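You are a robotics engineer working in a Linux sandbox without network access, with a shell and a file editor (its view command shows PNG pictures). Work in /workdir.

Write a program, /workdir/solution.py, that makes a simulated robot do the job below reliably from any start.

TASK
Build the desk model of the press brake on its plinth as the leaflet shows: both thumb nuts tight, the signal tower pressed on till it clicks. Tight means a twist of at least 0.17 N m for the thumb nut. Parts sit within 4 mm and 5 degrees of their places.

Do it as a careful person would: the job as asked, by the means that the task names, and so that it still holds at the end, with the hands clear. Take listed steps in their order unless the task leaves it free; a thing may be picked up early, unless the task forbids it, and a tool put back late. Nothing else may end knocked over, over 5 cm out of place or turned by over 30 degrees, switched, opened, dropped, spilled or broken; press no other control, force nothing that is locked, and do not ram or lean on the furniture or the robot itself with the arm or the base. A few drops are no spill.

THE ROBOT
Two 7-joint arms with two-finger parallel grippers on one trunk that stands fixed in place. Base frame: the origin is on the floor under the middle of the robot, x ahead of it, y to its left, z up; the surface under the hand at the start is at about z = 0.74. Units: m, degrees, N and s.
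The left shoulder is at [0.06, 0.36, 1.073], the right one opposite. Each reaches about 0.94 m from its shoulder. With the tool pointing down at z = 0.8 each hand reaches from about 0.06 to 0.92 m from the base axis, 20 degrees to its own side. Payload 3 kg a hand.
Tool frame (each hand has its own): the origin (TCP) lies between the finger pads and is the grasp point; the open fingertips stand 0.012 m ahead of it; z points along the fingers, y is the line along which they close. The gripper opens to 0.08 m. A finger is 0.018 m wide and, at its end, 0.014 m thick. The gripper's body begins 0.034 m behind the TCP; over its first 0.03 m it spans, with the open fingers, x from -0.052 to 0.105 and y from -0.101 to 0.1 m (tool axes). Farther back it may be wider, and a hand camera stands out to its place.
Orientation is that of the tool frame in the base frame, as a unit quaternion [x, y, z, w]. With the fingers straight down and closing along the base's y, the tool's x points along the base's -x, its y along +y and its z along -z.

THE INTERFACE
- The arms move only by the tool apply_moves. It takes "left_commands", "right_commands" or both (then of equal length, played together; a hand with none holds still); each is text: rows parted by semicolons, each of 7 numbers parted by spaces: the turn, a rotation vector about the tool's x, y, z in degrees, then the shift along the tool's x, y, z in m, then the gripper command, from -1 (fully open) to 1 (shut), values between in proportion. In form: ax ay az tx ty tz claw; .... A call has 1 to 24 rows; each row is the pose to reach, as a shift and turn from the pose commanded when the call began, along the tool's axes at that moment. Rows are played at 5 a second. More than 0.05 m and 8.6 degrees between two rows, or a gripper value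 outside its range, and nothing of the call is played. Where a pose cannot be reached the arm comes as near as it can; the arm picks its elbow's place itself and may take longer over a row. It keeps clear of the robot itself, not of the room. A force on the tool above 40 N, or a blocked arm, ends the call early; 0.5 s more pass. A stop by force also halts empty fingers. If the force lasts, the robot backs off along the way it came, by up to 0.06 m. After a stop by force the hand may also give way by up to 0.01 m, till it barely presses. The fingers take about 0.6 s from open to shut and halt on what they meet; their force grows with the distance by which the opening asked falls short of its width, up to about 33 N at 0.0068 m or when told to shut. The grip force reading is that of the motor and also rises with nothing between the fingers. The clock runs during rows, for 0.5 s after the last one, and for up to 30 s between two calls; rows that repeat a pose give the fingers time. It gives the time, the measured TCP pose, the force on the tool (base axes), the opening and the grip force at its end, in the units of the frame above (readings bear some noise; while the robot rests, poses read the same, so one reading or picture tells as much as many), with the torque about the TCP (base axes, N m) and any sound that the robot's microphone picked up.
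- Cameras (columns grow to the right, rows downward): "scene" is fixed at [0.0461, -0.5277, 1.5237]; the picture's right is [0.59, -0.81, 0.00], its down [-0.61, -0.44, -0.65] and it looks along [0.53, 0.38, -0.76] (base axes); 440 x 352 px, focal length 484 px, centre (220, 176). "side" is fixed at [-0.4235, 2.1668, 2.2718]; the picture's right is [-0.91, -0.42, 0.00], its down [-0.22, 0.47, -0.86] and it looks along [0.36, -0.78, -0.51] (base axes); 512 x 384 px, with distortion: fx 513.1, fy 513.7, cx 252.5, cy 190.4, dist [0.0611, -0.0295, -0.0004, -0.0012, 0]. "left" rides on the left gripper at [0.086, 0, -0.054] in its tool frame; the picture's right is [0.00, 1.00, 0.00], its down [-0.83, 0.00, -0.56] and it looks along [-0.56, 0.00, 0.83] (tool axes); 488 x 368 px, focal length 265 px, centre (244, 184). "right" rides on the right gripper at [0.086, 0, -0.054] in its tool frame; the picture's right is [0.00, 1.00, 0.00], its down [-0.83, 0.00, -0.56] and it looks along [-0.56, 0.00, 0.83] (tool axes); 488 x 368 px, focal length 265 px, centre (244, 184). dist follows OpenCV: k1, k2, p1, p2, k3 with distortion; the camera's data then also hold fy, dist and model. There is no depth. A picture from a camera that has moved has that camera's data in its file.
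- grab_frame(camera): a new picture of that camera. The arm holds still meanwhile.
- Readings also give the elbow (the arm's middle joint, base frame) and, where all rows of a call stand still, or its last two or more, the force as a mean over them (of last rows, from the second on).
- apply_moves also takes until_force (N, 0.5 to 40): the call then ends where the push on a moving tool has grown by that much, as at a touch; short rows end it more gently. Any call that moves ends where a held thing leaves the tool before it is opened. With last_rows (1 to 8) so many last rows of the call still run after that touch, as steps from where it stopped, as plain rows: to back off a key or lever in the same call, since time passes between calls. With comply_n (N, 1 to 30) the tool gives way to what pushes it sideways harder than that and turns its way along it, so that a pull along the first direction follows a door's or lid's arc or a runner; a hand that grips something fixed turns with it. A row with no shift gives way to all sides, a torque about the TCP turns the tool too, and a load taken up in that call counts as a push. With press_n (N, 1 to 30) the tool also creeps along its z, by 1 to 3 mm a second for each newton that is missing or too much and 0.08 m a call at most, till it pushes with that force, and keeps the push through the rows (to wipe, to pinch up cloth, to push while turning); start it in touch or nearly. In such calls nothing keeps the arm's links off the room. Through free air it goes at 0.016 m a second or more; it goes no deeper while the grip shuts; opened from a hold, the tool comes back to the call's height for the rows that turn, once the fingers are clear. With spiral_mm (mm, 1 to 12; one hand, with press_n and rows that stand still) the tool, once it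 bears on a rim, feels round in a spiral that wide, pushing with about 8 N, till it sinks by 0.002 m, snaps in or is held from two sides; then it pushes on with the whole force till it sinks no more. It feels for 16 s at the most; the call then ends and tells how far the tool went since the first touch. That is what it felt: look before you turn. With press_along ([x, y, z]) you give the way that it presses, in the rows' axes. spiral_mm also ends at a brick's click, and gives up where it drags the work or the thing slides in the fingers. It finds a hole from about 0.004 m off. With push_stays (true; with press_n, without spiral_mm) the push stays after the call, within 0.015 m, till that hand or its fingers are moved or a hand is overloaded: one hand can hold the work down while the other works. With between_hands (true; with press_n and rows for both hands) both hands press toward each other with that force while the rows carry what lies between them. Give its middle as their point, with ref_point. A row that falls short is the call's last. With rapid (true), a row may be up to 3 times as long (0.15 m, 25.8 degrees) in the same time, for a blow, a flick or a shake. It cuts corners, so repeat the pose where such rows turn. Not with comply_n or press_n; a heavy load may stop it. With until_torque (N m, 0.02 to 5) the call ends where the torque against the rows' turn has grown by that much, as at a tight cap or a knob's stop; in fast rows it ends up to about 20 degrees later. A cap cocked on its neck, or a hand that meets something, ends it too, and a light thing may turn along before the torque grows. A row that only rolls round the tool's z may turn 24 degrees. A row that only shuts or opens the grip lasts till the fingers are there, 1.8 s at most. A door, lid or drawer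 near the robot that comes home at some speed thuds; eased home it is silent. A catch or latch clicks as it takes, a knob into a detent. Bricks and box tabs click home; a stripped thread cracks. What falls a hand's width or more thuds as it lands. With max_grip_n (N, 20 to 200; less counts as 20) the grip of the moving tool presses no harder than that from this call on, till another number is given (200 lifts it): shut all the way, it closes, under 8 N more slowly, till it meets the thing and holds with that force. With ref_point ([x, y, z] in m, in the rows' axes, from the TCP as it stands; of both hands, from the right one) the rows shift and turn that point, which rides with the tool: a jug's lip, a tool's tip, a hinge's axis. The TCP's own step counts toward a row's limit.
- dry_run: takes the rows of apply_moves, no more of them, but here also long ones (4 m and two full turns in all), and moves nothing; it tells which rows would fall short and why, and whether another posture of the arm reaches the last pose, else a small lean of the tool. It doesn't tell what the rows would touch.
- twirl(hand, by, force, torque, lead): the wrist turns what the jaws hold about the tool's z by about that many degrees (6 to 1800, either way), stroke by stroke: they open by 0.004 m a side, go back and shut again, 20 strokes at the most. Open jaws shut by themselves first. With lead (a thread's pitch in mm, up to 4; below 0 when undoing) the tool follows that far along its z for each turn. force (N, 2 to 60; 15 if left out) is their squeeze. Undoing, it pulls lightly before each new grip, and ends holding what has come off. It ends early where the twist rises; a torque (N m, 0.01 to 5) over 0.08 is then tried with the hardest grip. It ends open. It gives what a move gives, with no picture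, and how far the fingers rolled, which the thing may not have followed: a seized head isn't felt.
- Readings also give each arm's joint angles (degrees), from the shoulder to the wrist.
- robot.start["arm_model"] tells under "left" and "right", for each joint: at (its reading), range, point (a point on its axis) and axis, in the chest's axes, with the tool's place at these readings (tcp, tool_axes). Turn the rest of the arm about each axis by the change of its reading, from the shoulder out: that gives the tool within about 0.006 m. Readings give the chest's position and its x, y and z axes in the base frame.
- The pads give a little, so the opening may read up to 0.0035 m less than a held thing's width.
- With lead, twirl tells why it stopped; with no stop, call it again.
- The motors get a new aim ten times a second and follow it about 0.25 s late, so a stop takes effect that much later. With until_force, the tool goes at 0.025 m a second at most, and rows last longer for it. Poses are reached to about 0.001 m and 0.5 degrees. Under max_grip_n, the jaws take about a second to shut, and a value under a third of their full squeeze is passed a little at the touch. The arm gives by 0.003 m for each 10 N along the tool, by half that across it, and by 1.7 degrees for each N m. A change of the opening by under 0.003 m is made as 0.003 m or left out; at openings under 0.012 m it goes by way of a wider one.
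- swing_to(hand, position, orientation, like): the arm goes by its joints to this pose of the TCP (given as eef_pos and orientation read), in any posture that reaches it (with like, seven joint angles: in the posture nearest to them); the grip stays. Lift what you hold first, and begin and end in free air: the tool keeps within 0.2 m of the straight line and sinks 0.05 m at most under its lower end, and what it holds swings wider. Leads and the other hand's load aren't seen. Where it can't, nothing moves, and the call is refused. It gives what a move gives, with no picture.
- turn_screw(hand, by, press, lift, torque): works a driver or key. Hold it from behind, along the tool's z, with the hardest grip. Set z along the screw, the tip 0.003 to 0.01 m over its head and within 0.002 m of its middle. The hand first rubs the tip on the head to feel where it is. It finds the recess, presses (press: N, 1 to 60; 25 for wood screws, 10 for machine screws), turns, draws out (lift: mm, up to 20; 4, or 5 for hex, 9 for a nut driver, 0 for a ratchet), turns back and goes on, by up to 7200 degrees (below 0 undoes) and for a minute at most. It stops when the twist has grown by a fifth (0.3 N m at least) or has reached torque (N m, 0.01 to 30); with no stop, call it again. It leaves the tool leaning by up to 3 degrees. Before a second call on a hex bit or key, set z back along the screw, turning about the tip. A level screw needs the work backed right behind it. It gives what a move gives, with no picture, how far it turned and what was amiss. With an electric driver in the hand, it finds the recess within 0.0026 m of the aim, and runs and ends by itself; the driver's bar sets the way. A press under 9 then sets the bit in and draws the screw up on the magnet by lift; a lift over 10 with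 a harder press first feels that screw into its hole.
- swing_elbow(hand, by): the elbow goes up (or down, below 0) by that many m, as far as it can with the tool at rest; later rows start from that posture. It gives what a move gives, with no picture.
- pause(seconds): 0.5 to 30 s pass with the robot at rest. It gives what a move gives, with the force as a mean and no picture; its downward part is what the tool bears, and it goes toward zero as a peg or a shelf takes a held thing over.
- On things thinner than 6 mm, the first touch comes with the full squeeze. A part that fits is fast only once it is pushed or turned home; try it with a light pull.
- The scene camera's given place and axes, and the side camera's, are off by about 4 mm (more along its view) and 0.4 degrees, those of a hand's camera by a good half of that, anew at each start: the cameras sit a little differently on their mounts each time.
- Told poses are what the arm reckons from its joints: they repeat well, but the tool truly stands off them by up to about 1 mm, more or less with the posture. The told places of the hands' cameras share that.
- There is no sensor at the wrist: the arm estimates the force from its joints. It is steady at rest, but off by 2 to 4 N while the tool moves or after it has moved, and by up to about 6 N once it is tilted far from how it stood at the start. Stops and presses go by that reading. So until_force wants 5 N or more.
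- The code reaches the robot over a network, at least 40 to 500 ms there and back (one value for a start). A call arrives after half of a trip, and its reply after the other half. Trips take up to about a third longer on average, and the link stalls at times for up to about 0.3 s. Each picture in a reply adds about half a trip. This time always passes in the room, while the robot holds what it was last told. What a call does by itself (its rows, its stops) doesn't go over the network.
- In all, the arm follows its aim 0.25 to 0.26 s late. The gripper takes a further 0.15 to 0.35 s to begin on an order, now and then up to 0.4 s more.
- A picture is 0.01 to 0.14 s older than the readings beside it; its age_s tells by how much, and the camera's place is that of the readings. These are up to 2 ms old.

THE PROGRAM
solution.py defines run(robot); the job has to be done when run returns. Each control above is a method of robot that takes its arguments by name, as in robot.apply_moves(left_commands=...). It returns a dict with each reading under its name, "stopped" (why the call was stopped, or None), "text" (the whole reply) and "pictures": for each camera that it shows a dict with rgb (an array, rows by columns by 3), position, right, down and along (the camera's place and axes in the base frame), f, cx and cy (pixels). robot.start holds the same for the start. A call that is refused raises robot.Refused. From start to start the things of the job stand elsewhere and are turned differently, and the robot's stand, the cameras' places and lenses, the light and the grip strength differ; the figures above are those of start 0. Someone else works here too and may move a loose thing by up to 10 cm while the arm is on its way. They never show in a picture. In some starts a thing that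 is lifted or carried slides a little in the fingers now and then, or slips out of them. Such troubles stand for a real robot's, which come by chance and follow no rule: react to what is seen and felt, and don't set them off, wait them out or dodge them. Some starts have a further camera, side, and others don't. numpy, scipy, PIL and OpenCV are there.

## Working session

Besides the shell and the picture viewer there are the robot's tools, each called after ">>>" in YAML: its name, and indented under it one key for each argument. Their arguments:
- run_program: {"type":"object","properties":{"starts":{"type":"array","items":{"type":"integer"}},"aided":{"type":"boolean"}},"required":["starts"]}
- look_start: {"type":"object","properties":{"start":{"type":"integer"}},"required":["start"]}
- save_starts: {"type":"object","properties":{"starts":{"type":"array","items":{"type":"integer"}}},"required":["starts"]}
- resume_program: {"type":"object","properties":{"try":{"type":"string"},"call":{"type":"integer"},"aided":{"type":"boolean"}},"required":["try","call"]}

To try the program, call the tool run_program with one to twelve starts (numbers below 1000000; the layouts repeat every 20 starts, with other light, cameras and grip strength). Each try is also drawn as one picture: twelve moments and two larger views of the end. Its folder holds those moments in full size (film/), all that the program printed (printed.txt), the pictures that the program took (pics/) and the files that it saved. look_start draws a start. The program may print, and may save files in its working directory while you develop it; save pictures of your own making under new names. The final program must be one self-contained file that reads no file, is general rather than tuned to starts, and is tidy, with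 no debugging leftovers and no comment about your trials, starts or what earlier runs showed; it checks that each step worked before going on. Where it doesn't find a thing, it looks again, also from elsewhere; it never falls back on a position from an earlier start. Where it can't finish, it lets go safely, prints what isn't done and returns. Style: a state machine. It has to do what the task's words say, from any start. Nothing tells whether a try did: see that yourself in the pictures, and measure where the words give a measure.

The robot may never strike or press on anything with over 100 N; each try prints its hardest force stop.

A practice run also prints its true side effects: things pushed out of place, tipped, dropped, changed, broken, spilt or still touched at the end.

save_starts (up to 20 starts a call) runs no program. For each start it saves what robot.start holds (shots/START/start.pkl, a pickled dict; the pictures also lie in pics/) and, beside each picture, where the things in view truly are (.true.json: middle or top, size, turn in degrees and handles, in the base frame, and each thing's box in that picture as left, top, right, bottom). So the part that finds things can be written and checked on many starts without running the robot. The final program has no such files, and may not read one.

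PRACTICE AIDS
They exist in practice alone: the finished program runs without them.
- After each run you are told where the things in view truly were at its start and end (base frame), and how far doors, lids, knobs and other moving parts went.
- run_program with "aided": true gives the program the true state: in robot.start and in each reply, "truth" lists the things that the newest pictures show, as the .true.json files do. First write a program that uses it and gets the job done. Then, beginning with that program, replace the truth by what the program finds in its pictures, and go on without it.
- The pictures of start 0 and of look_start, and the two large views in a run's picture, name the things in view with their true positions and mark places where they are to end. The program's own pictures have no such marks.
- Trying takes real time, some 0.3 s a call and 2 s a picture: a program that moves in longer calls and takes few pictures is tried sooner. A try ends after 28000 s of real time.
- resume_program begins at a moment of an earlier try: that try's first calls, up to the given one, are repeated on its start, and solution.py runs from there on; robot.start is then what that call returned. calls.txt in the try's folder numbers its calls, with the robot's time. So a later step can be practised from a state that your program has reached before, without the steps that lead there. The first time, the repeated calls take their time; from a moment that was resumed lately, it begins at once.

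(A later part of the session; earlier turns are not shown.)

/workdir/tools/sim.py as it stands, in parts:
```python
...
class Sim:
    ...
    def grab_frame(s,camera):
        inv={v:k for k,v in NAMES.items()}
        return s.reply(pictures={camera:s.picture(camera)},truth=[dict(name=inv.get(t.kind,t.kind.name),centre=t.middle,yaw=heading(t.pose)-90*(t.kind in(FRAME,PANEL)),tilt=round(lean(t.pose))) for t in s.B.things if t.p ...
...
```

>>> run_program:
  starts: [280,281,282,283,284,285,286,287,288,289,290,291]

```text
start 280: the program ran to its end; ended at 1339 s after 508 calls; force stops 0; side effects: none; picture: runs/029_start280/film.png
truly, at the start (base frame, m): model plinth middle [0.579, -0.025, 0.749], turned -84.0 degrees; model bed middle [0.63, 0.24, 0.772], turned -112.0 degrees; model die middle [0.756, -0.069, 0.748], turned 115.0 degrees; model back gauge middle [0.577, 0.261, 0.774], turned -112.0 degrees; side frame middle [0.627, -0.225, 0.815], turned -87.0 degrees; side frame middle [0.629, -0.275, 0.815], turned -87.0 degrees; tie bar middle [0.676, 0.221, 0.762], turned -112.0 degrees; model ram middle [0.722, 0.203, 0.775], turned -112.0 degrees; drive housing middle [0.441, -0.096, 0.76], turned -165.0 degrees; drive housing middle [0.463, 0.027, 0.76], turned -114.0 degrees; top cover middle [0.48, -0.341, 0.754], turned 159.0 degrees; fence post middle [0.611, -0.364, 0.796], turned -87.0 degrees; fence post middle [0.675, -0.361, 0.796], turned -87.0 degrees; fence panel middle [0.641, -0.321, 0.781], turned -87.0 degrees; thumb nut middle [0.475, -0.26, 0.747], turned -46.0 degrees; thumb nut middle [0.748, -0.377, 0.747], turned 77.0 degrees
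truly, at the end (base frame, m): model plinth middle [0.579, -0.025, 0.749], turned -84.0 degrees; model bed middle [0.549, -0.044, 0.772], turned 96.0 degrees; model die middle [0.549, -0.044, 0.794], turned -84.0 degrees; model back gauge middle [0.585, -0.04, 0.774], turned -84.0 degrees; side frame middle [0.595, -0.102, 0.815], turned -84.0 degrees; side frame middle [0.581, 0.022, 0.815], turned -84.0 degrees; tie bar middle [0.625, -0.036, 0.859], turned 96.0 degrees; model ram middle [0.55, -0.044, 0.846], turned 96.0 degrees; drive housing middle [0.54, -0.004, 0.857], turned -84.0 degrees; drive housing middle [0.548, -0.085, 0.857], turned -84.0 degrees; top cover middle [0.591, -0.039, 0.892], turned 96.0 degrees; fence post middle [0.606, 0.068, 0.797], turned 21.0 degrees; fence post middle [0.531, 0.061, 0.797], turned -129.0 degrees; fence panel middle [0.568, 0.065, 0.806], turned -84.0 degrees; thumb nut middle [0.584, 0.022, 0.888], turned -42.0 degrees; thumb nut middle [0.598, -0.102, 0.888], turned -58.0 degrees
The model is built.

start 281: the program ran to its end; ended at 1246 s after 520 calls; force stops 0; side effects: none; picture: runs/029_start281/film.png
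truly, at the start (base frame, m): model plinth middle [0.573, -0.079, 0.749], turned 134.0 degrees; model bed middle [0.571, 0.188, 0.772], turned -110.0 degrees; model die middle [0.37, -0.057, 0.748], turned 76.0 degrees; model back gauge middle [0.517, 0.208, 0.774], turned -110.0 degrees; side frame middle [0.556, -0.297, 0.815], turned -84.0 degrees; side frame middle [0.561, -0.347, 0.815], turned -84.0 degrees; tie bar middle [0.618, 0.17, 0.762], turned -110.0 degrees; model ram middle [0.664, 0.153, 0.775], turned -110.0 degrees; drive housing middle [0.419, 0.183, 0.76], turned 69.0 degrees; drive housing middle [0.344, 0.168, 0.76], turned 69.0 degrees; top cover middle [0.406, -0.426, 0.754], turned -131.0 degrees; fence post middle [0.548, -0.437, 0.796], turned -84.0 degrees; fence post middle [0.612, -0.43, 0.796], turned -84.0 degrees; fence panel middle [0.575, -0.392, 0.781], turned -84.0 degrees; thumb nut middle [0.695, -0.27, 0.747], turned -131.0 degrees; thumb nut middle [0.428, 0.012, 0.747], turned 91.0 degrees
truly, at the end (base frame, m): model plinth middle [0.573, -0.079, 0.749], turned 134.0 degrees; model bed middle [0.584, -0.046, 0.772], turned 134.0 degrees; model die middle [0.585, -0.046, 0.794], turned -46.0 degrees; model back gauge middle [0.559, -0.07, 0.774], turned 134.0 degrees; side frame middle [0.599, -0.117, 0.815], turned 134.0 degrees; side frame middle [0.513, -0.028, 0.815], turned 133.0 degrees; tie bar middle [0.53, -0.098, 0.859], turned 134.0 degrees; model ram middle [0.584, -0.046, 0.846], turned 134.0 degrees; drive housing middle [0.617, -0.072, 0.857], turned 134.0 degrees; drive housing middle [0.56, -0.013, 0.857], turned 134.0 degrees; top cover middle [0.554, -0.075, 0.892], turned -46.0 degrees; fence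 post middle [0.609, -0.169, 0.797], turned -123.0 degrees; fence post middle [0.664, -0.117, 0.797], turned 45.0 degrees; fence panel middle [0.636, -0.144, 0.806], turned -46.0 degrees; thumb nut middle [0.597, -0.119, 0.888], turned -126.0 degrees; thumb nut middle [0.511, -0.03, 0.888], turned 101.0 degrees
The model is built.

start 282: the program ran to its end; ended at 682 s after 291 calls; force stops 0; side effects: none; picture: runs/029_start282/film.png
truly, at the start (base frame, m): model plinth middle [0.63, -0.026, 0.749], turned 173.0 degrees; model bed middle [0.727, 0.289, 0.772], turned -96.0 degrees; model die middle [0.564, 0.247, 0.748], turned 16.0 degrees; model back gauge middle [0.671, 0.295, 0.774], turned -96.0 degrees; side frame middle [0.726, -0.173, 0.815], turned -90.0 degrees; side frame middle [0.726, -0.223, 0.815], turned -90.0 degrees; tie bar middle [0.777, 0.283, 0.762], turned -96.0 degrees; model ram middle [0.826, 0.278, 0.775], turned -96.0 degrees; drive housing middle [0.611, -0.19, 0.76], turned 116.0 degrees; drive housing middle [0.535, -0.191, 0.76], turned -97.0 degrees; top cover middle [0.558, -0.282, 0.754], turned 175.0 degrees; fence post middle [0.703, -0.312, 0.796], turned -90.0 degrees; fence post middle [0.767, -0.312, 0.796], turned -90.0 degrees; fence panel middle [0.735, -0.27, 0.781], turned -90.0 degrees; thumb nut middle [0.532, -0.141, 0.747], turned 108.0 degrees; thumb nut middle [0.889, -0.307, 0.747], turned -166.0 degrees
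truly, at the end (base frame, m): model plinth middle [0.63, -0.026, 0.749], turned 173.0 degrees; model bed middle [0.619, 0.009, 0.773], turned 173.0 degrees; model die middle [0.619, 0.01, 0.794], turned -7.0 degrees; model back gauge middle [0.614, -0.028, 0.774], turned 173.0 degrees; side frame middle [0.687, -0.043, 0.829], turned -148.0 degrees; side frame middle [0.592, -0.12, 0.811], turned -148.0 degrees; tie bar middle [0.652, -0.117, 0.863], turned -141.0 degrees; model ram middle [0.614, -0.051, 0.85], turned -141.0 degrees; drive housing middle [0.641, -0.023, 0.867], turned -141.0 degrees; drive housing middle [0.577, -0.073, 0.855], turned -141.0 degrees; top cover middle [0.618, -0.071, 0.896], turned -163.0 degrees; fence post middle [0.705, -0.311, 0.796], turned -92.0 degrees; fence post middle [0.769, -0.313, 0.796], turned -92.0 degrees; fence panel middle [0.738, -0.27, 0.781], turned -92.0 degrees; thumb nut middle [0.532, -0.141, 0.747], turned 108.0 degrees; thumb nut middle [0.676, -0.053, 0.907], turned -170.0 degrees
The robot refused a move: row 1 steps farther than a row can; nothing moved
Not done: thumb nut, thumb nut, fence post, fence post, signal tower, fence panel

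start 283: the program ran to its end; ended at 1273 s after 537 calls; force stops 0; side effects: none; picture: runs/029_start283/film.png
truly, at the start (base frame, m): model plinth middle [0.804, -0.03, 0.749], turned 11.0 degrees; model bed middle [0.743, 0.218, 0.772], turned -91.0 degrees; model die middle [0.605, 0.28, 0.748], turned 48.0 degrees; model back gauge middle [0.686, 0.219, 0.774], turned -91.0 degrees; side frame middle [0.798, -0.225, 0.815], turned -105.0 degrees; side frame middle [0.785, -0.273, 0.815], turned -105.0 degrees; tie bar middle [0.793, 0.217, 0.762], turned -91.0 degrees; model ram middle [0.842, 0.216, 0.775], turned -91.0 degrees; drive housing middle [0.742, -0.149, 0.76], turned -12.0 degrees; drive housing middle [0.61, -0.094, 0.76], turned -1.0 degrees; top cover middle [0.607, -0.332, 0.754], turned 81.0 degrees; fence post middle [0.74, -0.353, 0.796], turned -105.0 degrees; fence post middle [0.802, -0.369, 0.796], turned -105.0 degrees; fence panel middle [0.782, -0.32, 0.781], turned -105.0 degrees; thumb nut middle [0.811, 0.087, 0.747], turned 110.0 degrees; thumb nut middle [0.571, -0.138, 0.747], turned -115.0 degrees
truly, at the end (base frame, m): model plinth middle [0.677, -0.036, 0.749], turned 10.0 degrees; model bed middle [0.698, -0.065, 0.772], turned 10.0 degrees; model die middle [0.698, -0.064, 0.794], turned 10.0 degrees; model back gauge middle [0.692, -0.029, 0.774], turned 10.0 degrees; side frame middle [0.753, -0.016, 0.815], turned 9.0 degrees; side frame middle [0.63, -0.037, 0.815], turned 10.0 degrees; tie bar middle [0.686, 0.01, 0.859], turned 10.0 degrees; model ram middle [0.698, -0.064, 0.846], turned 10.0 degrees; drive housing middle [0.739, -0.063, 0.857], turned 10.0 degrees;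 drive housing middle [0.659, -0.077, 0.857], turned 10.0 degrees; top cover middle [0.69, -0.023, 0.892], turned -171.0 degrees; fence post middle [0.582, -0.015, 0.797], turned -111.0 degrees; fence post middle [0.595, -0.09, 0.797], turned -95.0 degrees; fence panel middle [0.589, -0.053, 0.806], turned 10.0 degrees; thumb nut middle [0.63, -0.034, 0.888], turned -57.0 degrees; thumb nut middle [0.752, -0.013, 0.888], turned -170.0 degrees
The model is built.

start 284: the program ran to its end; ended at 1285 s after 531 calls; force stops 0; side effects: none; picture: runs/029_start284/film.png
truly, at the start (base frame, m): model plinth middle [0.669, -0.057, 0.749], turned 96.0 degrees; model bed middle [0.638, 0.264, 0.772], turned -111.0 degrees; model die middle [0.473, 0.282, 0.748], turned 143.0 degrees; model back gauge middle [0.585, 0.284, 0.774], turned -111.0 degrees; side frame middle [0.7, -0.219, 0.815], turned -85.0 degrees; side frame middle [0.705, -0.269, 0.815], turned -85.0 degrees; tie bar middle [0.684, 0.246, 0.762], turned -111.0 degrees; model ram middle [0.731, 0.228, 0.775], turned -111.0 degrees; drive housing middle [0.439, 0.023, 0.76], turned 120.0 degrees; drive housing middle [0.49, 0.167, 0.76], turned 38.0 degrees; top cover middle [0.513, -0.465, 0.754], turned -146.0 degrees; fence post middle [0.689, -0.359, 0.796], turned -85.0 degrees; fence post middle [0.753, -0.354, 0.796], turned -85.0 degrees; fence panel middle [0.717, -0.315, 0.781], turned -85.0 degrees; thumb nut middle [0.772, 0.037, 0.747], turned 25.0 degrees; thumb nut middle [0.47, -0.041, 0.747], turned 71.0 degrees
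truly, at the end (base frame, m): model plinth middle [0.669, -0.057, 0.749], turned 96.0 degrees; model bed middle [0.7, -0.038, 0.772], turned 96.0 degrees; model die middle [0.7, -0.038, 0.794], turned 96.0 degrees; model back gauge middle [0.664, -0.042, 0.774], turned 96.0 degrees; side frame middle [0.667, -0.103, 0.815], turned 96.0 degrees; side frame middle [0.655, 0.02, 0.815], turned 95.0 degrees; tie bar middle [0.624, -0.045, 0.859], turned 96.0 degrees; model ram middle [0.699, -0.038, 0.846], turned 96.0 degrees; drive housing middle [0.701, 0.003, 0.857], turned 96.0 degrees; drive housing middle [0.709, -0.078, 0.857], turned 96.0 degrees; top cover middle [0.658, -0.042, 0.892], turned -84.0 degrees; fence post middle [0.718, -0.142, 0.797], turned 6.0 degrees; fence post middle [0.642, -0.15, 0.797], turned -160.0 degrees; fence panel middle [0.68, -0.146, 0.806], turned -84.0 degrees; thumb nut middle [0.664, -0.103, 0.888], turned -22.0 degrees; thumb nut middle [0.652, 0.019, 0.888], turned 56.0 degrees
The model is built.

start 285: the program ran to its end; ended at 1248 s after 502 calls; force stops 0; side effects: none; picture: runs/029_start285/film.png
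truly, at the start (base frame, m): model plinth middle [0.664, 0.049, 0.749], turned -159.0 degrees; model bed middle [0.675, 0.345, 0.772], turned -122.0 degrees; model die middle [0.474, 0.167, 0.748], turned -100.0 degrees; model back gauge middle [0.627, 0.375, 0.774], turned -122.0 degrees; side frame middle [0.744, -0.14, 0.815], turned -96.0 degrees; side frame middle [0.738, -0.19, 0.815], turned -96.0 degrees; tie bar middle [0.718, 0.319, 0.762], turned -122.0 degrees; model ram middle [0.76, 0.293, 0.775], turned -122.0 degrees; drive housing middle [0.53, 0.234, 0.76], turned -137.0 degrees; drive housing middle [0.49, 0.082, 0.76], turned -134.0 degrees; top cover middle [0.578, -0.143, 0.754], turned -86.0 degrees; fence post middle [0.706, -0.275, 0.796], turned -96.0 degrees; fence post middle [0.769, -0.282, 0.796], turned -96.0 degrees; fence panel middle [0.742, -0.237, 0.781], turned -96.0 degrees; thumb nut middle [0.455, -0.12, 0.747], turned 67.0 degrees; thumb nut middle [0.466, -0.216, 0.747], turned -25.0 degrees
truly, at the end (base frame, m): model plinth middle [0.599, 0.032, 0.749], turned -156.0 degrees; model bed middle [0.571, 0.055, 0.772], turned -156.0 degrees; model die middle [0.571, 0.055, 0.794], turned -156.0 degrees; model back gauge middle [0.586, 0.022, 0.774], turned -156.0 degrees; side frame middle [0.53, -0.006, 0.815], turned -157.0 degrees; side frame middle [0.643, 0.044, 0.815], turned -156.0 degrees; tie bar middle [0.601, -0.014, 0.859], turned -156.0 degrees; model ram middle [0.571, 0.054, 0.846], turned -156.0 degrees; drive housing middle [0.606, 0.076, 0.857], turned -156.0 degrees; drive housing middle [0.532, 0.043, 0.857], turned -156.0 degrees; top cover middle [0.588, 0.017, 0.892], turned -156.0 degrees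; fence post middle [0.696, 0.035, 0.797], turned -51.0 degrees; fence post middle [0.665, 0.105, 0.797], turned 113.0 degrees; fence panel middle [0.68, 0.07, 0.806], turned 24.0 degrees; thumb nut middle [0.531, -0.008, 0.888], turned 44.0 degrees; thumb nut middle [0.645, 0.041, 0.888], turned -53.0 degrees
The model is built.

start 286: the program ran to its end; ended at 1072 s after 494 calls; force stops 0; side effects: none; picture: runs/029_start286/film.png
truly, at the start (base frame, m): model plinth middle [0.662, -0.014, 0.749], turned 91.0 degrees; model bed middle [0.644, 0.238, 0.772], turned -72.0 degrees; model die middle [0.508, -0.19, 0.748], turned -148.0 degrees; model back gauge middle [0.59, 0.22, 0.774], turned -72.0 degrees; side frame middle [0.676, -0.223, 0.815], turned -90.0 degrees; side frame middle [0.676, -0.273, 0.815], turned -90.0 degrees; tie bar middle [0.691, 0.253, 0.762], turned -72.0 degrees; model ram middle [0.738, 0.269, 0.775], turned -72.0 degrees; drive housing middle [0.779, 0.087, 0.76], turned 88.0 degrees; drive housing middle [0.809, 0.015, 0.76], turned -83.0 degrees; top cover middle [0.49, -0.349, 0.754], turned -108.0 degrees; fence post middle [0.653, -0.362, 0.796], turned -90.0 degrees; fence post middle [0.717, -0.362, 0.796], turned -90.0 degrees; fence panel middle [0.685, -0.32, 0.781], turned -90.0 degrees; thumb nut middle [0.772, -0.095, 0.747], turned -6.0 degrees; thumb nut middle [0.788, -0.411, 0.747], turned -166.0 degrees
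truly, at the end (base frame, m): model plinth middle [0.662, -0.014, 0.749], turned 91.0 degrees; model bed middle [0.694, 0.002, 0.772], turned -89.0 degrees; model die middle [0.694, 0.002, 0.794], turned 91.0 degrees; model back gauge middle [0.658, 0.001, 0.774], turned 91.0 degrees; side frame middle [0.656, -0.06, 0.815], turned 91.0 degrees; side frame middle [0.654, 0.063, 0.815], turned 91.0 degrees; tie bar middle [0.618, 0.001, 0.859], turned -89.0 degrees; model ram middle [0.693, 0.002, 0.846], turned -89.0 degrees; drive housing middle [0.699, 0.043, 0.857], turned 91.0 degrees; drive housing middle [0.7, -0.039, 0.857], turned 91.0 degrees; top cover middle [0.651, 0.001, 0.892], turned -89.0 degrees; fence post middle [0.628, -0.105, 0.797], turned -165.0 degrees; fence post middle [0.704, -0.104, 0.797], turned -11.0 degrees; fence panel middle [0.666, -0.104, 0.806], turned -89.0 degrees; thumb nut middle [0.651, 0.063, 0.888], turned -168.0 degrees; thumb nut middle [0.653, -0.06, 0.888], turned 155.0 degrees
The model is built.

start 287: the program ran to its end; ended at 1235 s after 559 calls; force stops 0; side effects: none; picture: runs/029_start287/film.png
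truly, at the start (base frame, m): model plinth middle [0.661, 0.113, 0.749], turned 170.0 degrees; model bed middle [0.654, 0.314, 0.772], turned -101.0 degrees; model die middle [0.488, -0.024, 0.748], turned -106.0 degrees; model back gauge middle [0.598, 0.325, 0.774], turned -101.0 degrees; side frame middle [0.695, -0.115, 0.815], turned -99.0 degrees; side frame middle [0.687, -0.164, 0.815], turned -99.0 degrees; tie bar middle [0.703, 0.304, 0.762], turned -101.0 degrees; model ram middle [0.751, 0.294, 0.775], turned -101.0 degrees; drive housing middle [0.6, -0.001, 0.76], turned -51.0 degrees; drive housing middle [0.445, 0.227, 0.76], turned -91.0 degrees; top cover middle [0.494, -0.176, 0.754], turned -142.0 degrees; fence post middle [0.651, -0.248, 0.796], turned -99.0 degrees; fence post middle [0.714, -0.258, 0.796], turned -99.0 degrees; fence panel middle [0.689, -0.211, 0.781], turned -99.0 degrees; thumb nut middle [0.426, -0.079, 0.747], turned -129.0 degrees; thumb nut middle [0.509, 0.209, 0.747], turned -18.0 degrees
truly, at the end (base frame, m): model plinth middle [0.586, 0.094, 0.749], turned 172.0 degrees; model bed middle [0.575, 0.128, 0.772], turned 172.0 degrees; model die middle [0.575, 0.128, 0.794], turned 172.0 degrees; model back gauge middle [0.57, 0.093, 0.774], turned 172.0 degrees; side frame middle [0.631, 0.081, 0.815], turned 172.0 degrees; side frame middle [0.509, 0.098, 0.815], turned 171.0 degrees; tie bar middle [0.564, 0.053, 0.859], turned 172.0 degrees; model ram middle [0.575, 0.127, 0.846], turned 172.0 degrees; drive housing middle [0.616, 0.127, 0.857], turned 172.0 degrees; drive housing middle [0.536, 0.139, 0.857], turned 172.0 degrees; top cover middle [0.569, 0.086, 0.892], turned -8.0 degrees; fence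 post middle [0.67, 0.046, 0.797], turned -99.0 degrees; fence post middle [0.681, 0.121, 0.797], turned 67.0 degrees; fence panel middle [0.676, 0.083, 0.806], turned -8.0 degrees; thumb nut middle [0.63, 0.078, 0.888], turned -88.0 degrees; thumb nut middle [0.508, 0.095, 0.888], turned -113.0 degrees
The model is built.

start 288: the program ran to its end; ended at 1182 s after 525 calls; force stops 0; side effects: none; picture: runs/029_start288/film.png
truly, at the start (base frame, m): model plinth middle [0.708, 0.023, 0.749], turned -88.0 degrees; model bed middle [0.722, 0.263, 0.772], turned -103.0 degrees; model die middle [0.531, 0.209, 0.748], turned -118.0 degrees; model back gauge middle [0.667, 0.276, 0.774], turned -103.0 degrees; side frame middle [0.775, -0.196, 0.815], turned -103.0 degrees; side frame middle [0.764, -0.245, 0.815], turned -103.0 degrees; tie bar middle [0.771, 0.252, 0.762], turned -103.0 degrees; model ram middle [0.819, 0.241, 0.775], turned -103.0 degrees; drive housing middle [0.823, -0.033, 0.76], turned -179.0 degrees; drive housing middle [0.505, -0.112, 0.76], turned 116.0 degrees; top cover middle [0.632, -0.368, 0.754], turned 101.0 degrees; fence post middle [0.722, -0.325, 0.796], turned -103.0 degrees; fence post middle [0.784, -0.34, 0.796], turned -103.0 degrees; fence panel middle [0.762, -0.292, 0.781], turned -103.0 degrees; thumb nut middle [0.587, -0.165, 0.747], turned -45.0 degrees; thumb nut middle [0.594, 0.187, 0.747], turned 80.0 degrees
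truly, at the end (base frame, m): model plinth middle [0.681, -0.013, 0.749], turned -87.0 degrees; model bed middle [0.65, -0.031, 0.772], turned 93.0 degrees; model die middle [0.65, -0.031, 0.794], turned 93.0 degrees; model back gauge middle [0.686, -0.028, 0.774], turned -87.0 degrees; side frame middle [0.686, 0.033, 0.815], turned -87.0 degrees; side frame middle [0.693, -0.09, 0.815], turned -87.0 degrees; tie bar middle [0.726, -0.026, 0.859], turned 93.0 degrees; model ram middle [0.651, -0.03, 0.846], turned 93.0 degrees; drive housing middle [0.643, 0.01, 0.857], turned -87.0 degrees; drive housing middle [0.648, -0.072, 0.857], turned -87.0 degrees; top cover middle [0.692, -0.028, 0.892], turned 94.0 degrees; fence post middle [0.713, 0.079, 0.797], turned -162.0 degrees; fence post middle [0.637, 0.075, 0.797], turned -140.0 degrees; fence panel middle [0.675, 0.077, 0.806], turned -86.0 degrees; thumb nut middle [0.696, -0.09, 0.888], turned -96.0 degrees; thumb nut middle [0.689, 0.034, 0.888], turned 54.0 degrees
The model is built.

start 289: the program ran to its end; ended at 1213 s after 529 calls; force stops 0; side effects: none; picture: runs/029_start289/film.png
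truly, at the start (base frame, m): model plinth middle [0.682, 0.009, 0.749], turned 97.0 degrees; model bed middle [0.686, 0.3, 0.772], turned -83.0 degrees; model die middle [0.522, 0.079, 0.748], turned -159.0 degrees; model back gauge middle [0.63, 0.294, 0.774], turned -83.0 degrees; side frame middle [0.761, -0.187, 0.815], turned -89.0 degrees; side frame middle [0.761, -0.237, 0.815], turned -89.0 degrees; tie bar middle [0.736, 0.306, 0.762], turned -83.0 degrees; model ram middle [0.785, 0.312, 0.775], turned -83.0 degrees; drive housing middle [0.538, -0.14, 0.76], turned -154.0 degrees; drive housing middle [0.5, -0.004, 0.76], turned -116.0 degrees; top cover middle [0.578, -0.351, 0.754], turned 151.0 degrees; fence post middle [0.74, -0.326, 0.796], turned -89.0 degrees; fence post middle [0.804, -0.325, 0.796], turned -89.0 degrees; fence panel middle [0.771, -0.283, 0.781], turned -89.0 degrees; thumb nut middle [0.532, 0.159, 0.747], turned -166.0 degrees; thumb nut middle [0.788, -0.043, 0.747], turned 89.0 degrees
truly, at the end (base frame, m): model plinth middle [0.682, 0.009, 0.749], turned 97.0 degrees; model bed middle [0.712, 0.029, 0.772], turned -83.0 degrees; model die middle [0.712, 0.029, 0.794], turned 97.0 degrees; model back gauge middle [0.677, 0.025, 0.774], turned 97.0 degrees; side frame middle [0.681, -0.037, 0.815], turned 97.0 degrees; side frame middle [0.666, 0.085, 0.815], turned 97.0 degrees; tie bar middle [0.636, 0.02, 0.859], turned -83.0 degrees; model ram middle [0.711, 0.028, 0.846], turned -83.0 degrees; drive housing middle [0.722, -0.011, 0.857], turned 97.0 degrees; drive housing middle [0.712, 0.07, 0.857], turned 97.0 degrees; top cover middle [0.671, 0.024, 0.892], turned 97.0 degrees; fence post middle [0.657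, -0.085, 0.797], turned -149.0 degrees; fence post middle [0.733, -0.075, 0.797], turned 17.0 degrees; fence panel middle [0.695, -0.08, 0.806], turned 97.0 degrees; thumb nut middle [0.663, 0.085, 0.888], turned 175.0 degrees; thumb nut middle [0.678, -0.037, 0.888], turned 72.0 degrees
The model is built.

start 290: the program ran to its end; ended at 1009 s after 457 calls; force stops 0; side effects: none; picture: runs/029_start290/film.png
truly, at the start (base frame, m): model plinth middle [0.682, 0.004, 0.749], turned -61.0 degrees; model bed middle [0.635, 0.255, 0.772], turned -90.0 degrees; model die middle [0.478, 0.182, 0.748], turned 62.0 degrees; model back gauge middle [0.578, 0.255, 0.774], turned -90.0 degrees; side frame middle [0.668, -0.177, 0.815], turned -102.0 degrees; side frame middle [0.657, -0.226, 0.815], turned -102.0 degrees; tie bar middle [0.685, 0.255, 0.762], turned -90.0 degrees; model ram middle [0.734, 0.255, 0.775], turned -90.0 degrees; drive housing middle [0.507, 0.021, 0.76], turned -161.0 degrees; drive housing middle [0.456, -0.014, 0.76], turned -64.0 degrees; top cover middle [0.482, -0.139, 0.754], turned 166.0 degrees; fence post middle [0.616, -0.308, 0.796], turned -102.0 degrees; fence post middle [0.679, -0.321, 0.796], turned -102.0 degrees; fence panel middle [0.656, -0.274, 0.781], turned -102.0 degrees; thumb nut middle [0.443, -0.229, 0.747], turned 94.0 degrees; thumb nut middle [0.634, -0.399, 0.747], turned 142.0 degrees
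truly, at the end (base frame, m): model plinth middle [0.682, 0.004, 0.749], turned -61.0 degrees; model bed middle [0.662, -0.026, 0.772], turned -61.0 degrees; model die middle [0.662, -0.025, 0.794], turned -61.0 degrees; model back gauge middle [0.693, -0.009, 0.774], turned -61.0 degrees; side frame middle [0.666, 0.047, 0.815], turned -61.0 degrees; side frame middle [0.726, -0.061, 0.815], turned -61.0 degrees; tie bar middle [0.728, 0.011, 0.859], turned -61.0 degrees; model ram middle [0.663, -0.025, 0.846], turned -61.0 degrees; drive housing middle [0.637, 0.008, 0.857], turned -61.0 degrees; drive housing middle [0.678, -0.064, 0.857], turned -61.0 degrees; top cover middle [0.699, -0.005, 0.892], turned 120.0 degrees; fence post middle [0.67, 0.1, 0.797], turned 29.0 degrees; fence post middle [0.604, 0.063, 0.797], turned -166.0 degrees; fence panel middle [0.637, 0.081, 0.806], turned -61.0 degrees; thumb nut middle [0.669, 0.048, 0.888], turned 88.0 degrees; thumb nut middle [0.729, -0.059, 0.888], turned 69.0 degrees
The model is built.

start 291: the program ran to its end; ended at 1294 s after 522 calls; force stops 0; side effects: none; picture: runs/029_start291/film.png
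truly, at the start (base frame, m): model plinth middle [0.597, 0.01, 0.749], turned -90.0 degrees; model bed middle [0.599, 0.301, 0.772], turned -116.0 degrees; model die middle [0.493, 0.062, 0.748], turned 91.0 degrees; model back gauge middle [0.548, 0.326, 0.774], turned -116.0 degrees; side frame middle [0.626, -0.187, 0.815], turned -97.0 degrees; side frame middle [0.619, -0.236, 0.815], turned -97.0 degrees; tie bar middle [0.644, 0.28, 0.762], turned -116.0 degrees; model ram middle [0.689, 0.258, 0.775], turned -116.0 degrees; drive housing middle [0.414, -0.101, 0.76], turned -154.0 degrees; drive housing middle [0.711, -0.052, 0.76], turned 66.0 degrees; top cover middle [0.442, -0.327, 0.754], turned -128.0 degrees; fence post middle [0.585, -0.321, 0.796], turned -97.0 degrees; fence post middle [0.648, -0.329, 0.796], turned -97.0 degrees; fence panel middle [0.622, -0.283, 0.781], turned -97.0 degrees; thumb nut middle [0.422, 0.018, 0.747], turned 77.0 degrees; thumb nut middle [0.386, -0.22, 0.747], turned 117.0 degrees
truly, at the end (base frame, m): model plinth middle [0.597, 0.01, 0.749], turned -90.0 degrees; model bed middle [0.565, -0.006, 0.772], turned 90.0 degrees; model die middle [0.565, -0.006, 0.794], turned 90.0 degrees; model back gauge middle [0.601, -0.006, 0.774], turned -90.0 degrees; side frame middle [0.604, 0.056, 0.815], turned -90.0 degrees; side frame middle [0.604, -0.068, 0.815], turned -90.0 degrees; tie bar middle [0.641, -0.006, 0.859], turned 90.0 degrees; model ram middle [0.566, -0.006, 0.846], turned 90.0 degrees; drive housing middle [0.56, 0.035, 0.857], turned -90.0 degrees; drive housing middle [0.56, -0.047, 0.857], turned -90.0 degrees; top cover middle [0.608, -0.006, 0.892], turned -90.0 degrees; fence post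 middle [0.633, 0.1, 0.797], turned 0.0 degrees; fence post middle [0.557, 0.1, 0.797], turned -150.0 degrees; fence panel middle [0.595, 0.1, 0.806], turned -90.0 degrees; thumb nut middle [0.607, 0.056, 0.888], turned 50.0 degrees; thumb nut middle [0.607, -0.068, 0.888], turned 91.0 degrees
The model is built.
```

```bash
cd /workdir && tail -32 runs/029_start282/calls.txt | cut -c1-330; ls runs/029_start282 runs/029_start282/pics | tail -12
```

```text
259 605.0 s apply_moves
260 610.0 s apply_moves
261 610.1 s grab_frame
262 612.9 s apply_moves
263 614.5 s apply_moves
264 616.7 s apply_moves
265 621.8 s apply_moves
266 623.0 s swing_elbow
267 624.0 s apply_moves
268 629.4 s apply_moves
269 629.5 s grab_frame
270 629.8 s grab_frame
271 632.8 s apply_moves
272 634.0 s apply_moves
273 636.4 s apply_moves
274 641.0 s apply_moves
275 645.9 s apply_moves
276 651.3 s apply_moves
277 653.9 s apply_moves
278 656.2 s apply_moves
279 657.4 s apply_moves
280 658.4 s apply_moves
281 661.2 s apply_moves
282 662.4 s apply_moves
283 664.1 s apply_moves
284 665.4 s apply_moves
285 670.1 s apply_moves
286 671.5 s apply_moves
287 674.1 s apply_moves
288 675.6 s apply_moves
289 677.2 s apply_moves
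290 681.8 s apply_moves
290_left.json
290_left.png
296_right.json
296_right.png
297_left.json
297_left.png
302_left.json
302_left.png
310_left.json
310_left.png
311_right.json
311_right.png
```

View /workdir/runs/029_start282/film.png

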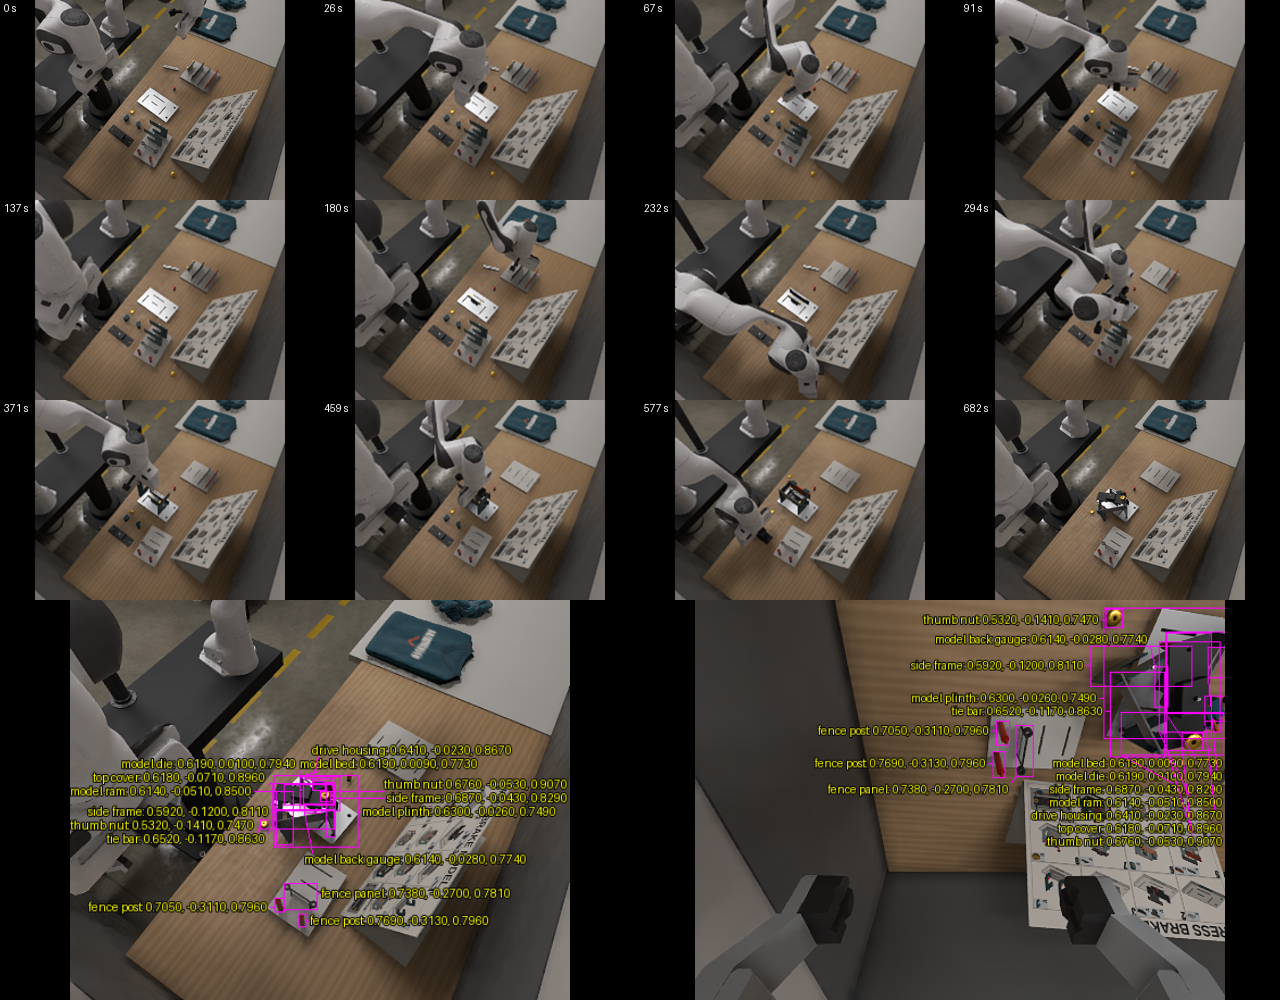

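```bash
cd /workdir && cat src/a_geom.py src/b_models.py src/d_arm.py > solution.py && cat >> solution.py <<'E'


def run(robot):
    print(robot.start["text"][:1800]); print(robot.start["stopped"])
    for cam in ("scene","right","left"): robot.grab_frame(camera=cam)
E
```

```text
(no output)
```

>>> resume_program:
  try: "029_start282"
  call: 283

```text
start 282: the program ran to its end; ended at 665 s after 3 calls; force stops 0; side effects: dm cover is still touched; picture: runs/030_start282/film.png
truly, at the start (base frame, m): model plinth middle [0.63, -0.026, 0.749], turned 173.0 degrees; model bed middle [0.727, 0.289, 0.772], turned -96.0 degrees; model die middle [0.564, 0.247, 0.748], turned 16.0 degrees; model back gauge middle [0.671, 0.295, 0.774], turned -96.0 degrees; side frame middle [0.726, -0.173, 0.815], turned -90.0 degrees; side frame middle [0.726, -0.223, 0.815], turned -90.0 degrees; tie bar middle [0.777, 0.283, 0.762], turned -96.0 degrees; model ram middle [0.826, 0.278, 0.775], turned -96.0 degrees; drive housing middle [0.611, -0.19, 0.76], turned 116.0 degrees; drive housing middle [0.535, -0.191, 0.76], turned -97.0 degrees; top cover middle [0.558, -0.282, 0.754], turned 175.0 degrees; fence post middle [0.703, -0.312, 0.796], turned -90.0 degrees; fence post middle [0.767, -0.312, 0.796], turned -90.0 degrees; fence panel middle [0.735, -0.27, 0.781], turned -90.0 degrees; thumb nut middle [0.532, -0.141, 0.747], turned 108.0 degrees; thumb nut middle [0.889, -0.307, 0.747], turned -166.0 degrees
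truly, at the end (base frame, m): model plinth middle [0.63, -0.026, 0.749], turned 173.0 degrees; model bed middle [0.619, 0.009, 0.773], turned 173.0 degrees; model die middle [0.619, 0.01, 0.794], turned -7.0 degrees; model back gauge middle [0.614, -0.028, 0.774], turned 173.0 degrees; side frame middle [0.693, -0.038, 0.83], turned -154.0 degrees; side frame middle [0.595, -0.113, 0.813], turned -154.0 degrees; tie bar middle [0.657, -0.109, 0.868], turned -144.0 degrees; model ram middle [0.624, -0.041, 0.856], turned -144.0 degrees; drive housing middle [0.653, -0.012, 0.87], turned -144.0 degrees; drive housing middle [0.587, -0.061, 0.864], turned -144.0 degrees; top cover middle [0.629, -0.059, 0.902], turned -166.0 degrees; fence post middle [0.705, -0.311, 0.796], turned -92.0 degrees; fence post middle [0.769, -0.313, 0.796], turned -92.0 degrees; fence panel middle [0.738, -0.27, 0.781], turned -92.0 degrees; thumb nut middle [0.532, -0.141, 0.747], turned 108.0 degrees; thumb nut middle [0.69, -0.042, 0.909], turned 157.0 degrees
clock: 664.1
left_eef_pos: [0.675, -0.0383, 0.9074]
left_orientation: [0.142, 0.99, 0.007, 0.011]
left_force: [-4.8, 1.0, 3.3]
left_moment: [0.24, -0.22, 0.02]
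left_opening: 0.0216
left_grip_force: 1.1
left_joint angles: [33.1, 42.4, 0.1, 80.2, -1.5, 56.6, 17.5]
left_elbow: [0.2891, 0.2101, 1.251]
right_eef_pos: [0.5993, -0.3904, 1.2397]
right_orientation: [-0.002, 1.0, 0.002, 0.003]
right_force: [0.5, -1.4, 2.5]
right_moment: [0.25, 0.14, 0.02]
right_opening: 0.0799
right_grip_force: 0.0
right_joint angles: [-0.7, -3.7, -2.5, 98.1, 0.1, 85.3, -3.5]
right_elbow: [0.122, -0.3639, 1.394]
left joints allow a turn about the tool's z of: [250.0, -110.0]
chest position: [-0.0002, 0.0001, 1.073]
chest axes: [[1.0, 0.0, 0.0001], [0.0, 1.0, -0.0001], [-0.0001, 0.0001, 1.0]]
stopped in row 4 (left hand): the held thing left the tool; the commanded pose is now the measured one
stopped in row 4 (left hand): the held thing left the tool; the commanded pose is now the measured one
```

```bash
cd /workdir; ls runs/030_start282/pics; python - <<'E'
import cv2,glob,numpy as np
fs=['runs/029_start282/pics/'+n+'.png' for n in('296_right','297_left','310_left','311_right')]+sorted(f for f in glob.glob('runs/030_start282/pics/*.png') if 'scene' in f or 'left' in f)[-2:]
ims=[]
for f in fs:
    im=cv2.resize(cv2.imread(f),(488,368));im=(255*np.clip(im/np.percentile(im,99.5),0,1)**.7).astype(np.uint8);cv2.putText(im,f[5:9]+f.split('/')[-1],(5,20),0,.6,(0,0,255),2);ims.append(im)
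cv2.imwrite('view/v.png',np.vstack([np.hstack(ims[:3]),np.hstack(ims[3:])]))
E
```

```text
327_scene.json
327_scene.png
328_right.json
328_right.png
329_left.json
329_left.png
```

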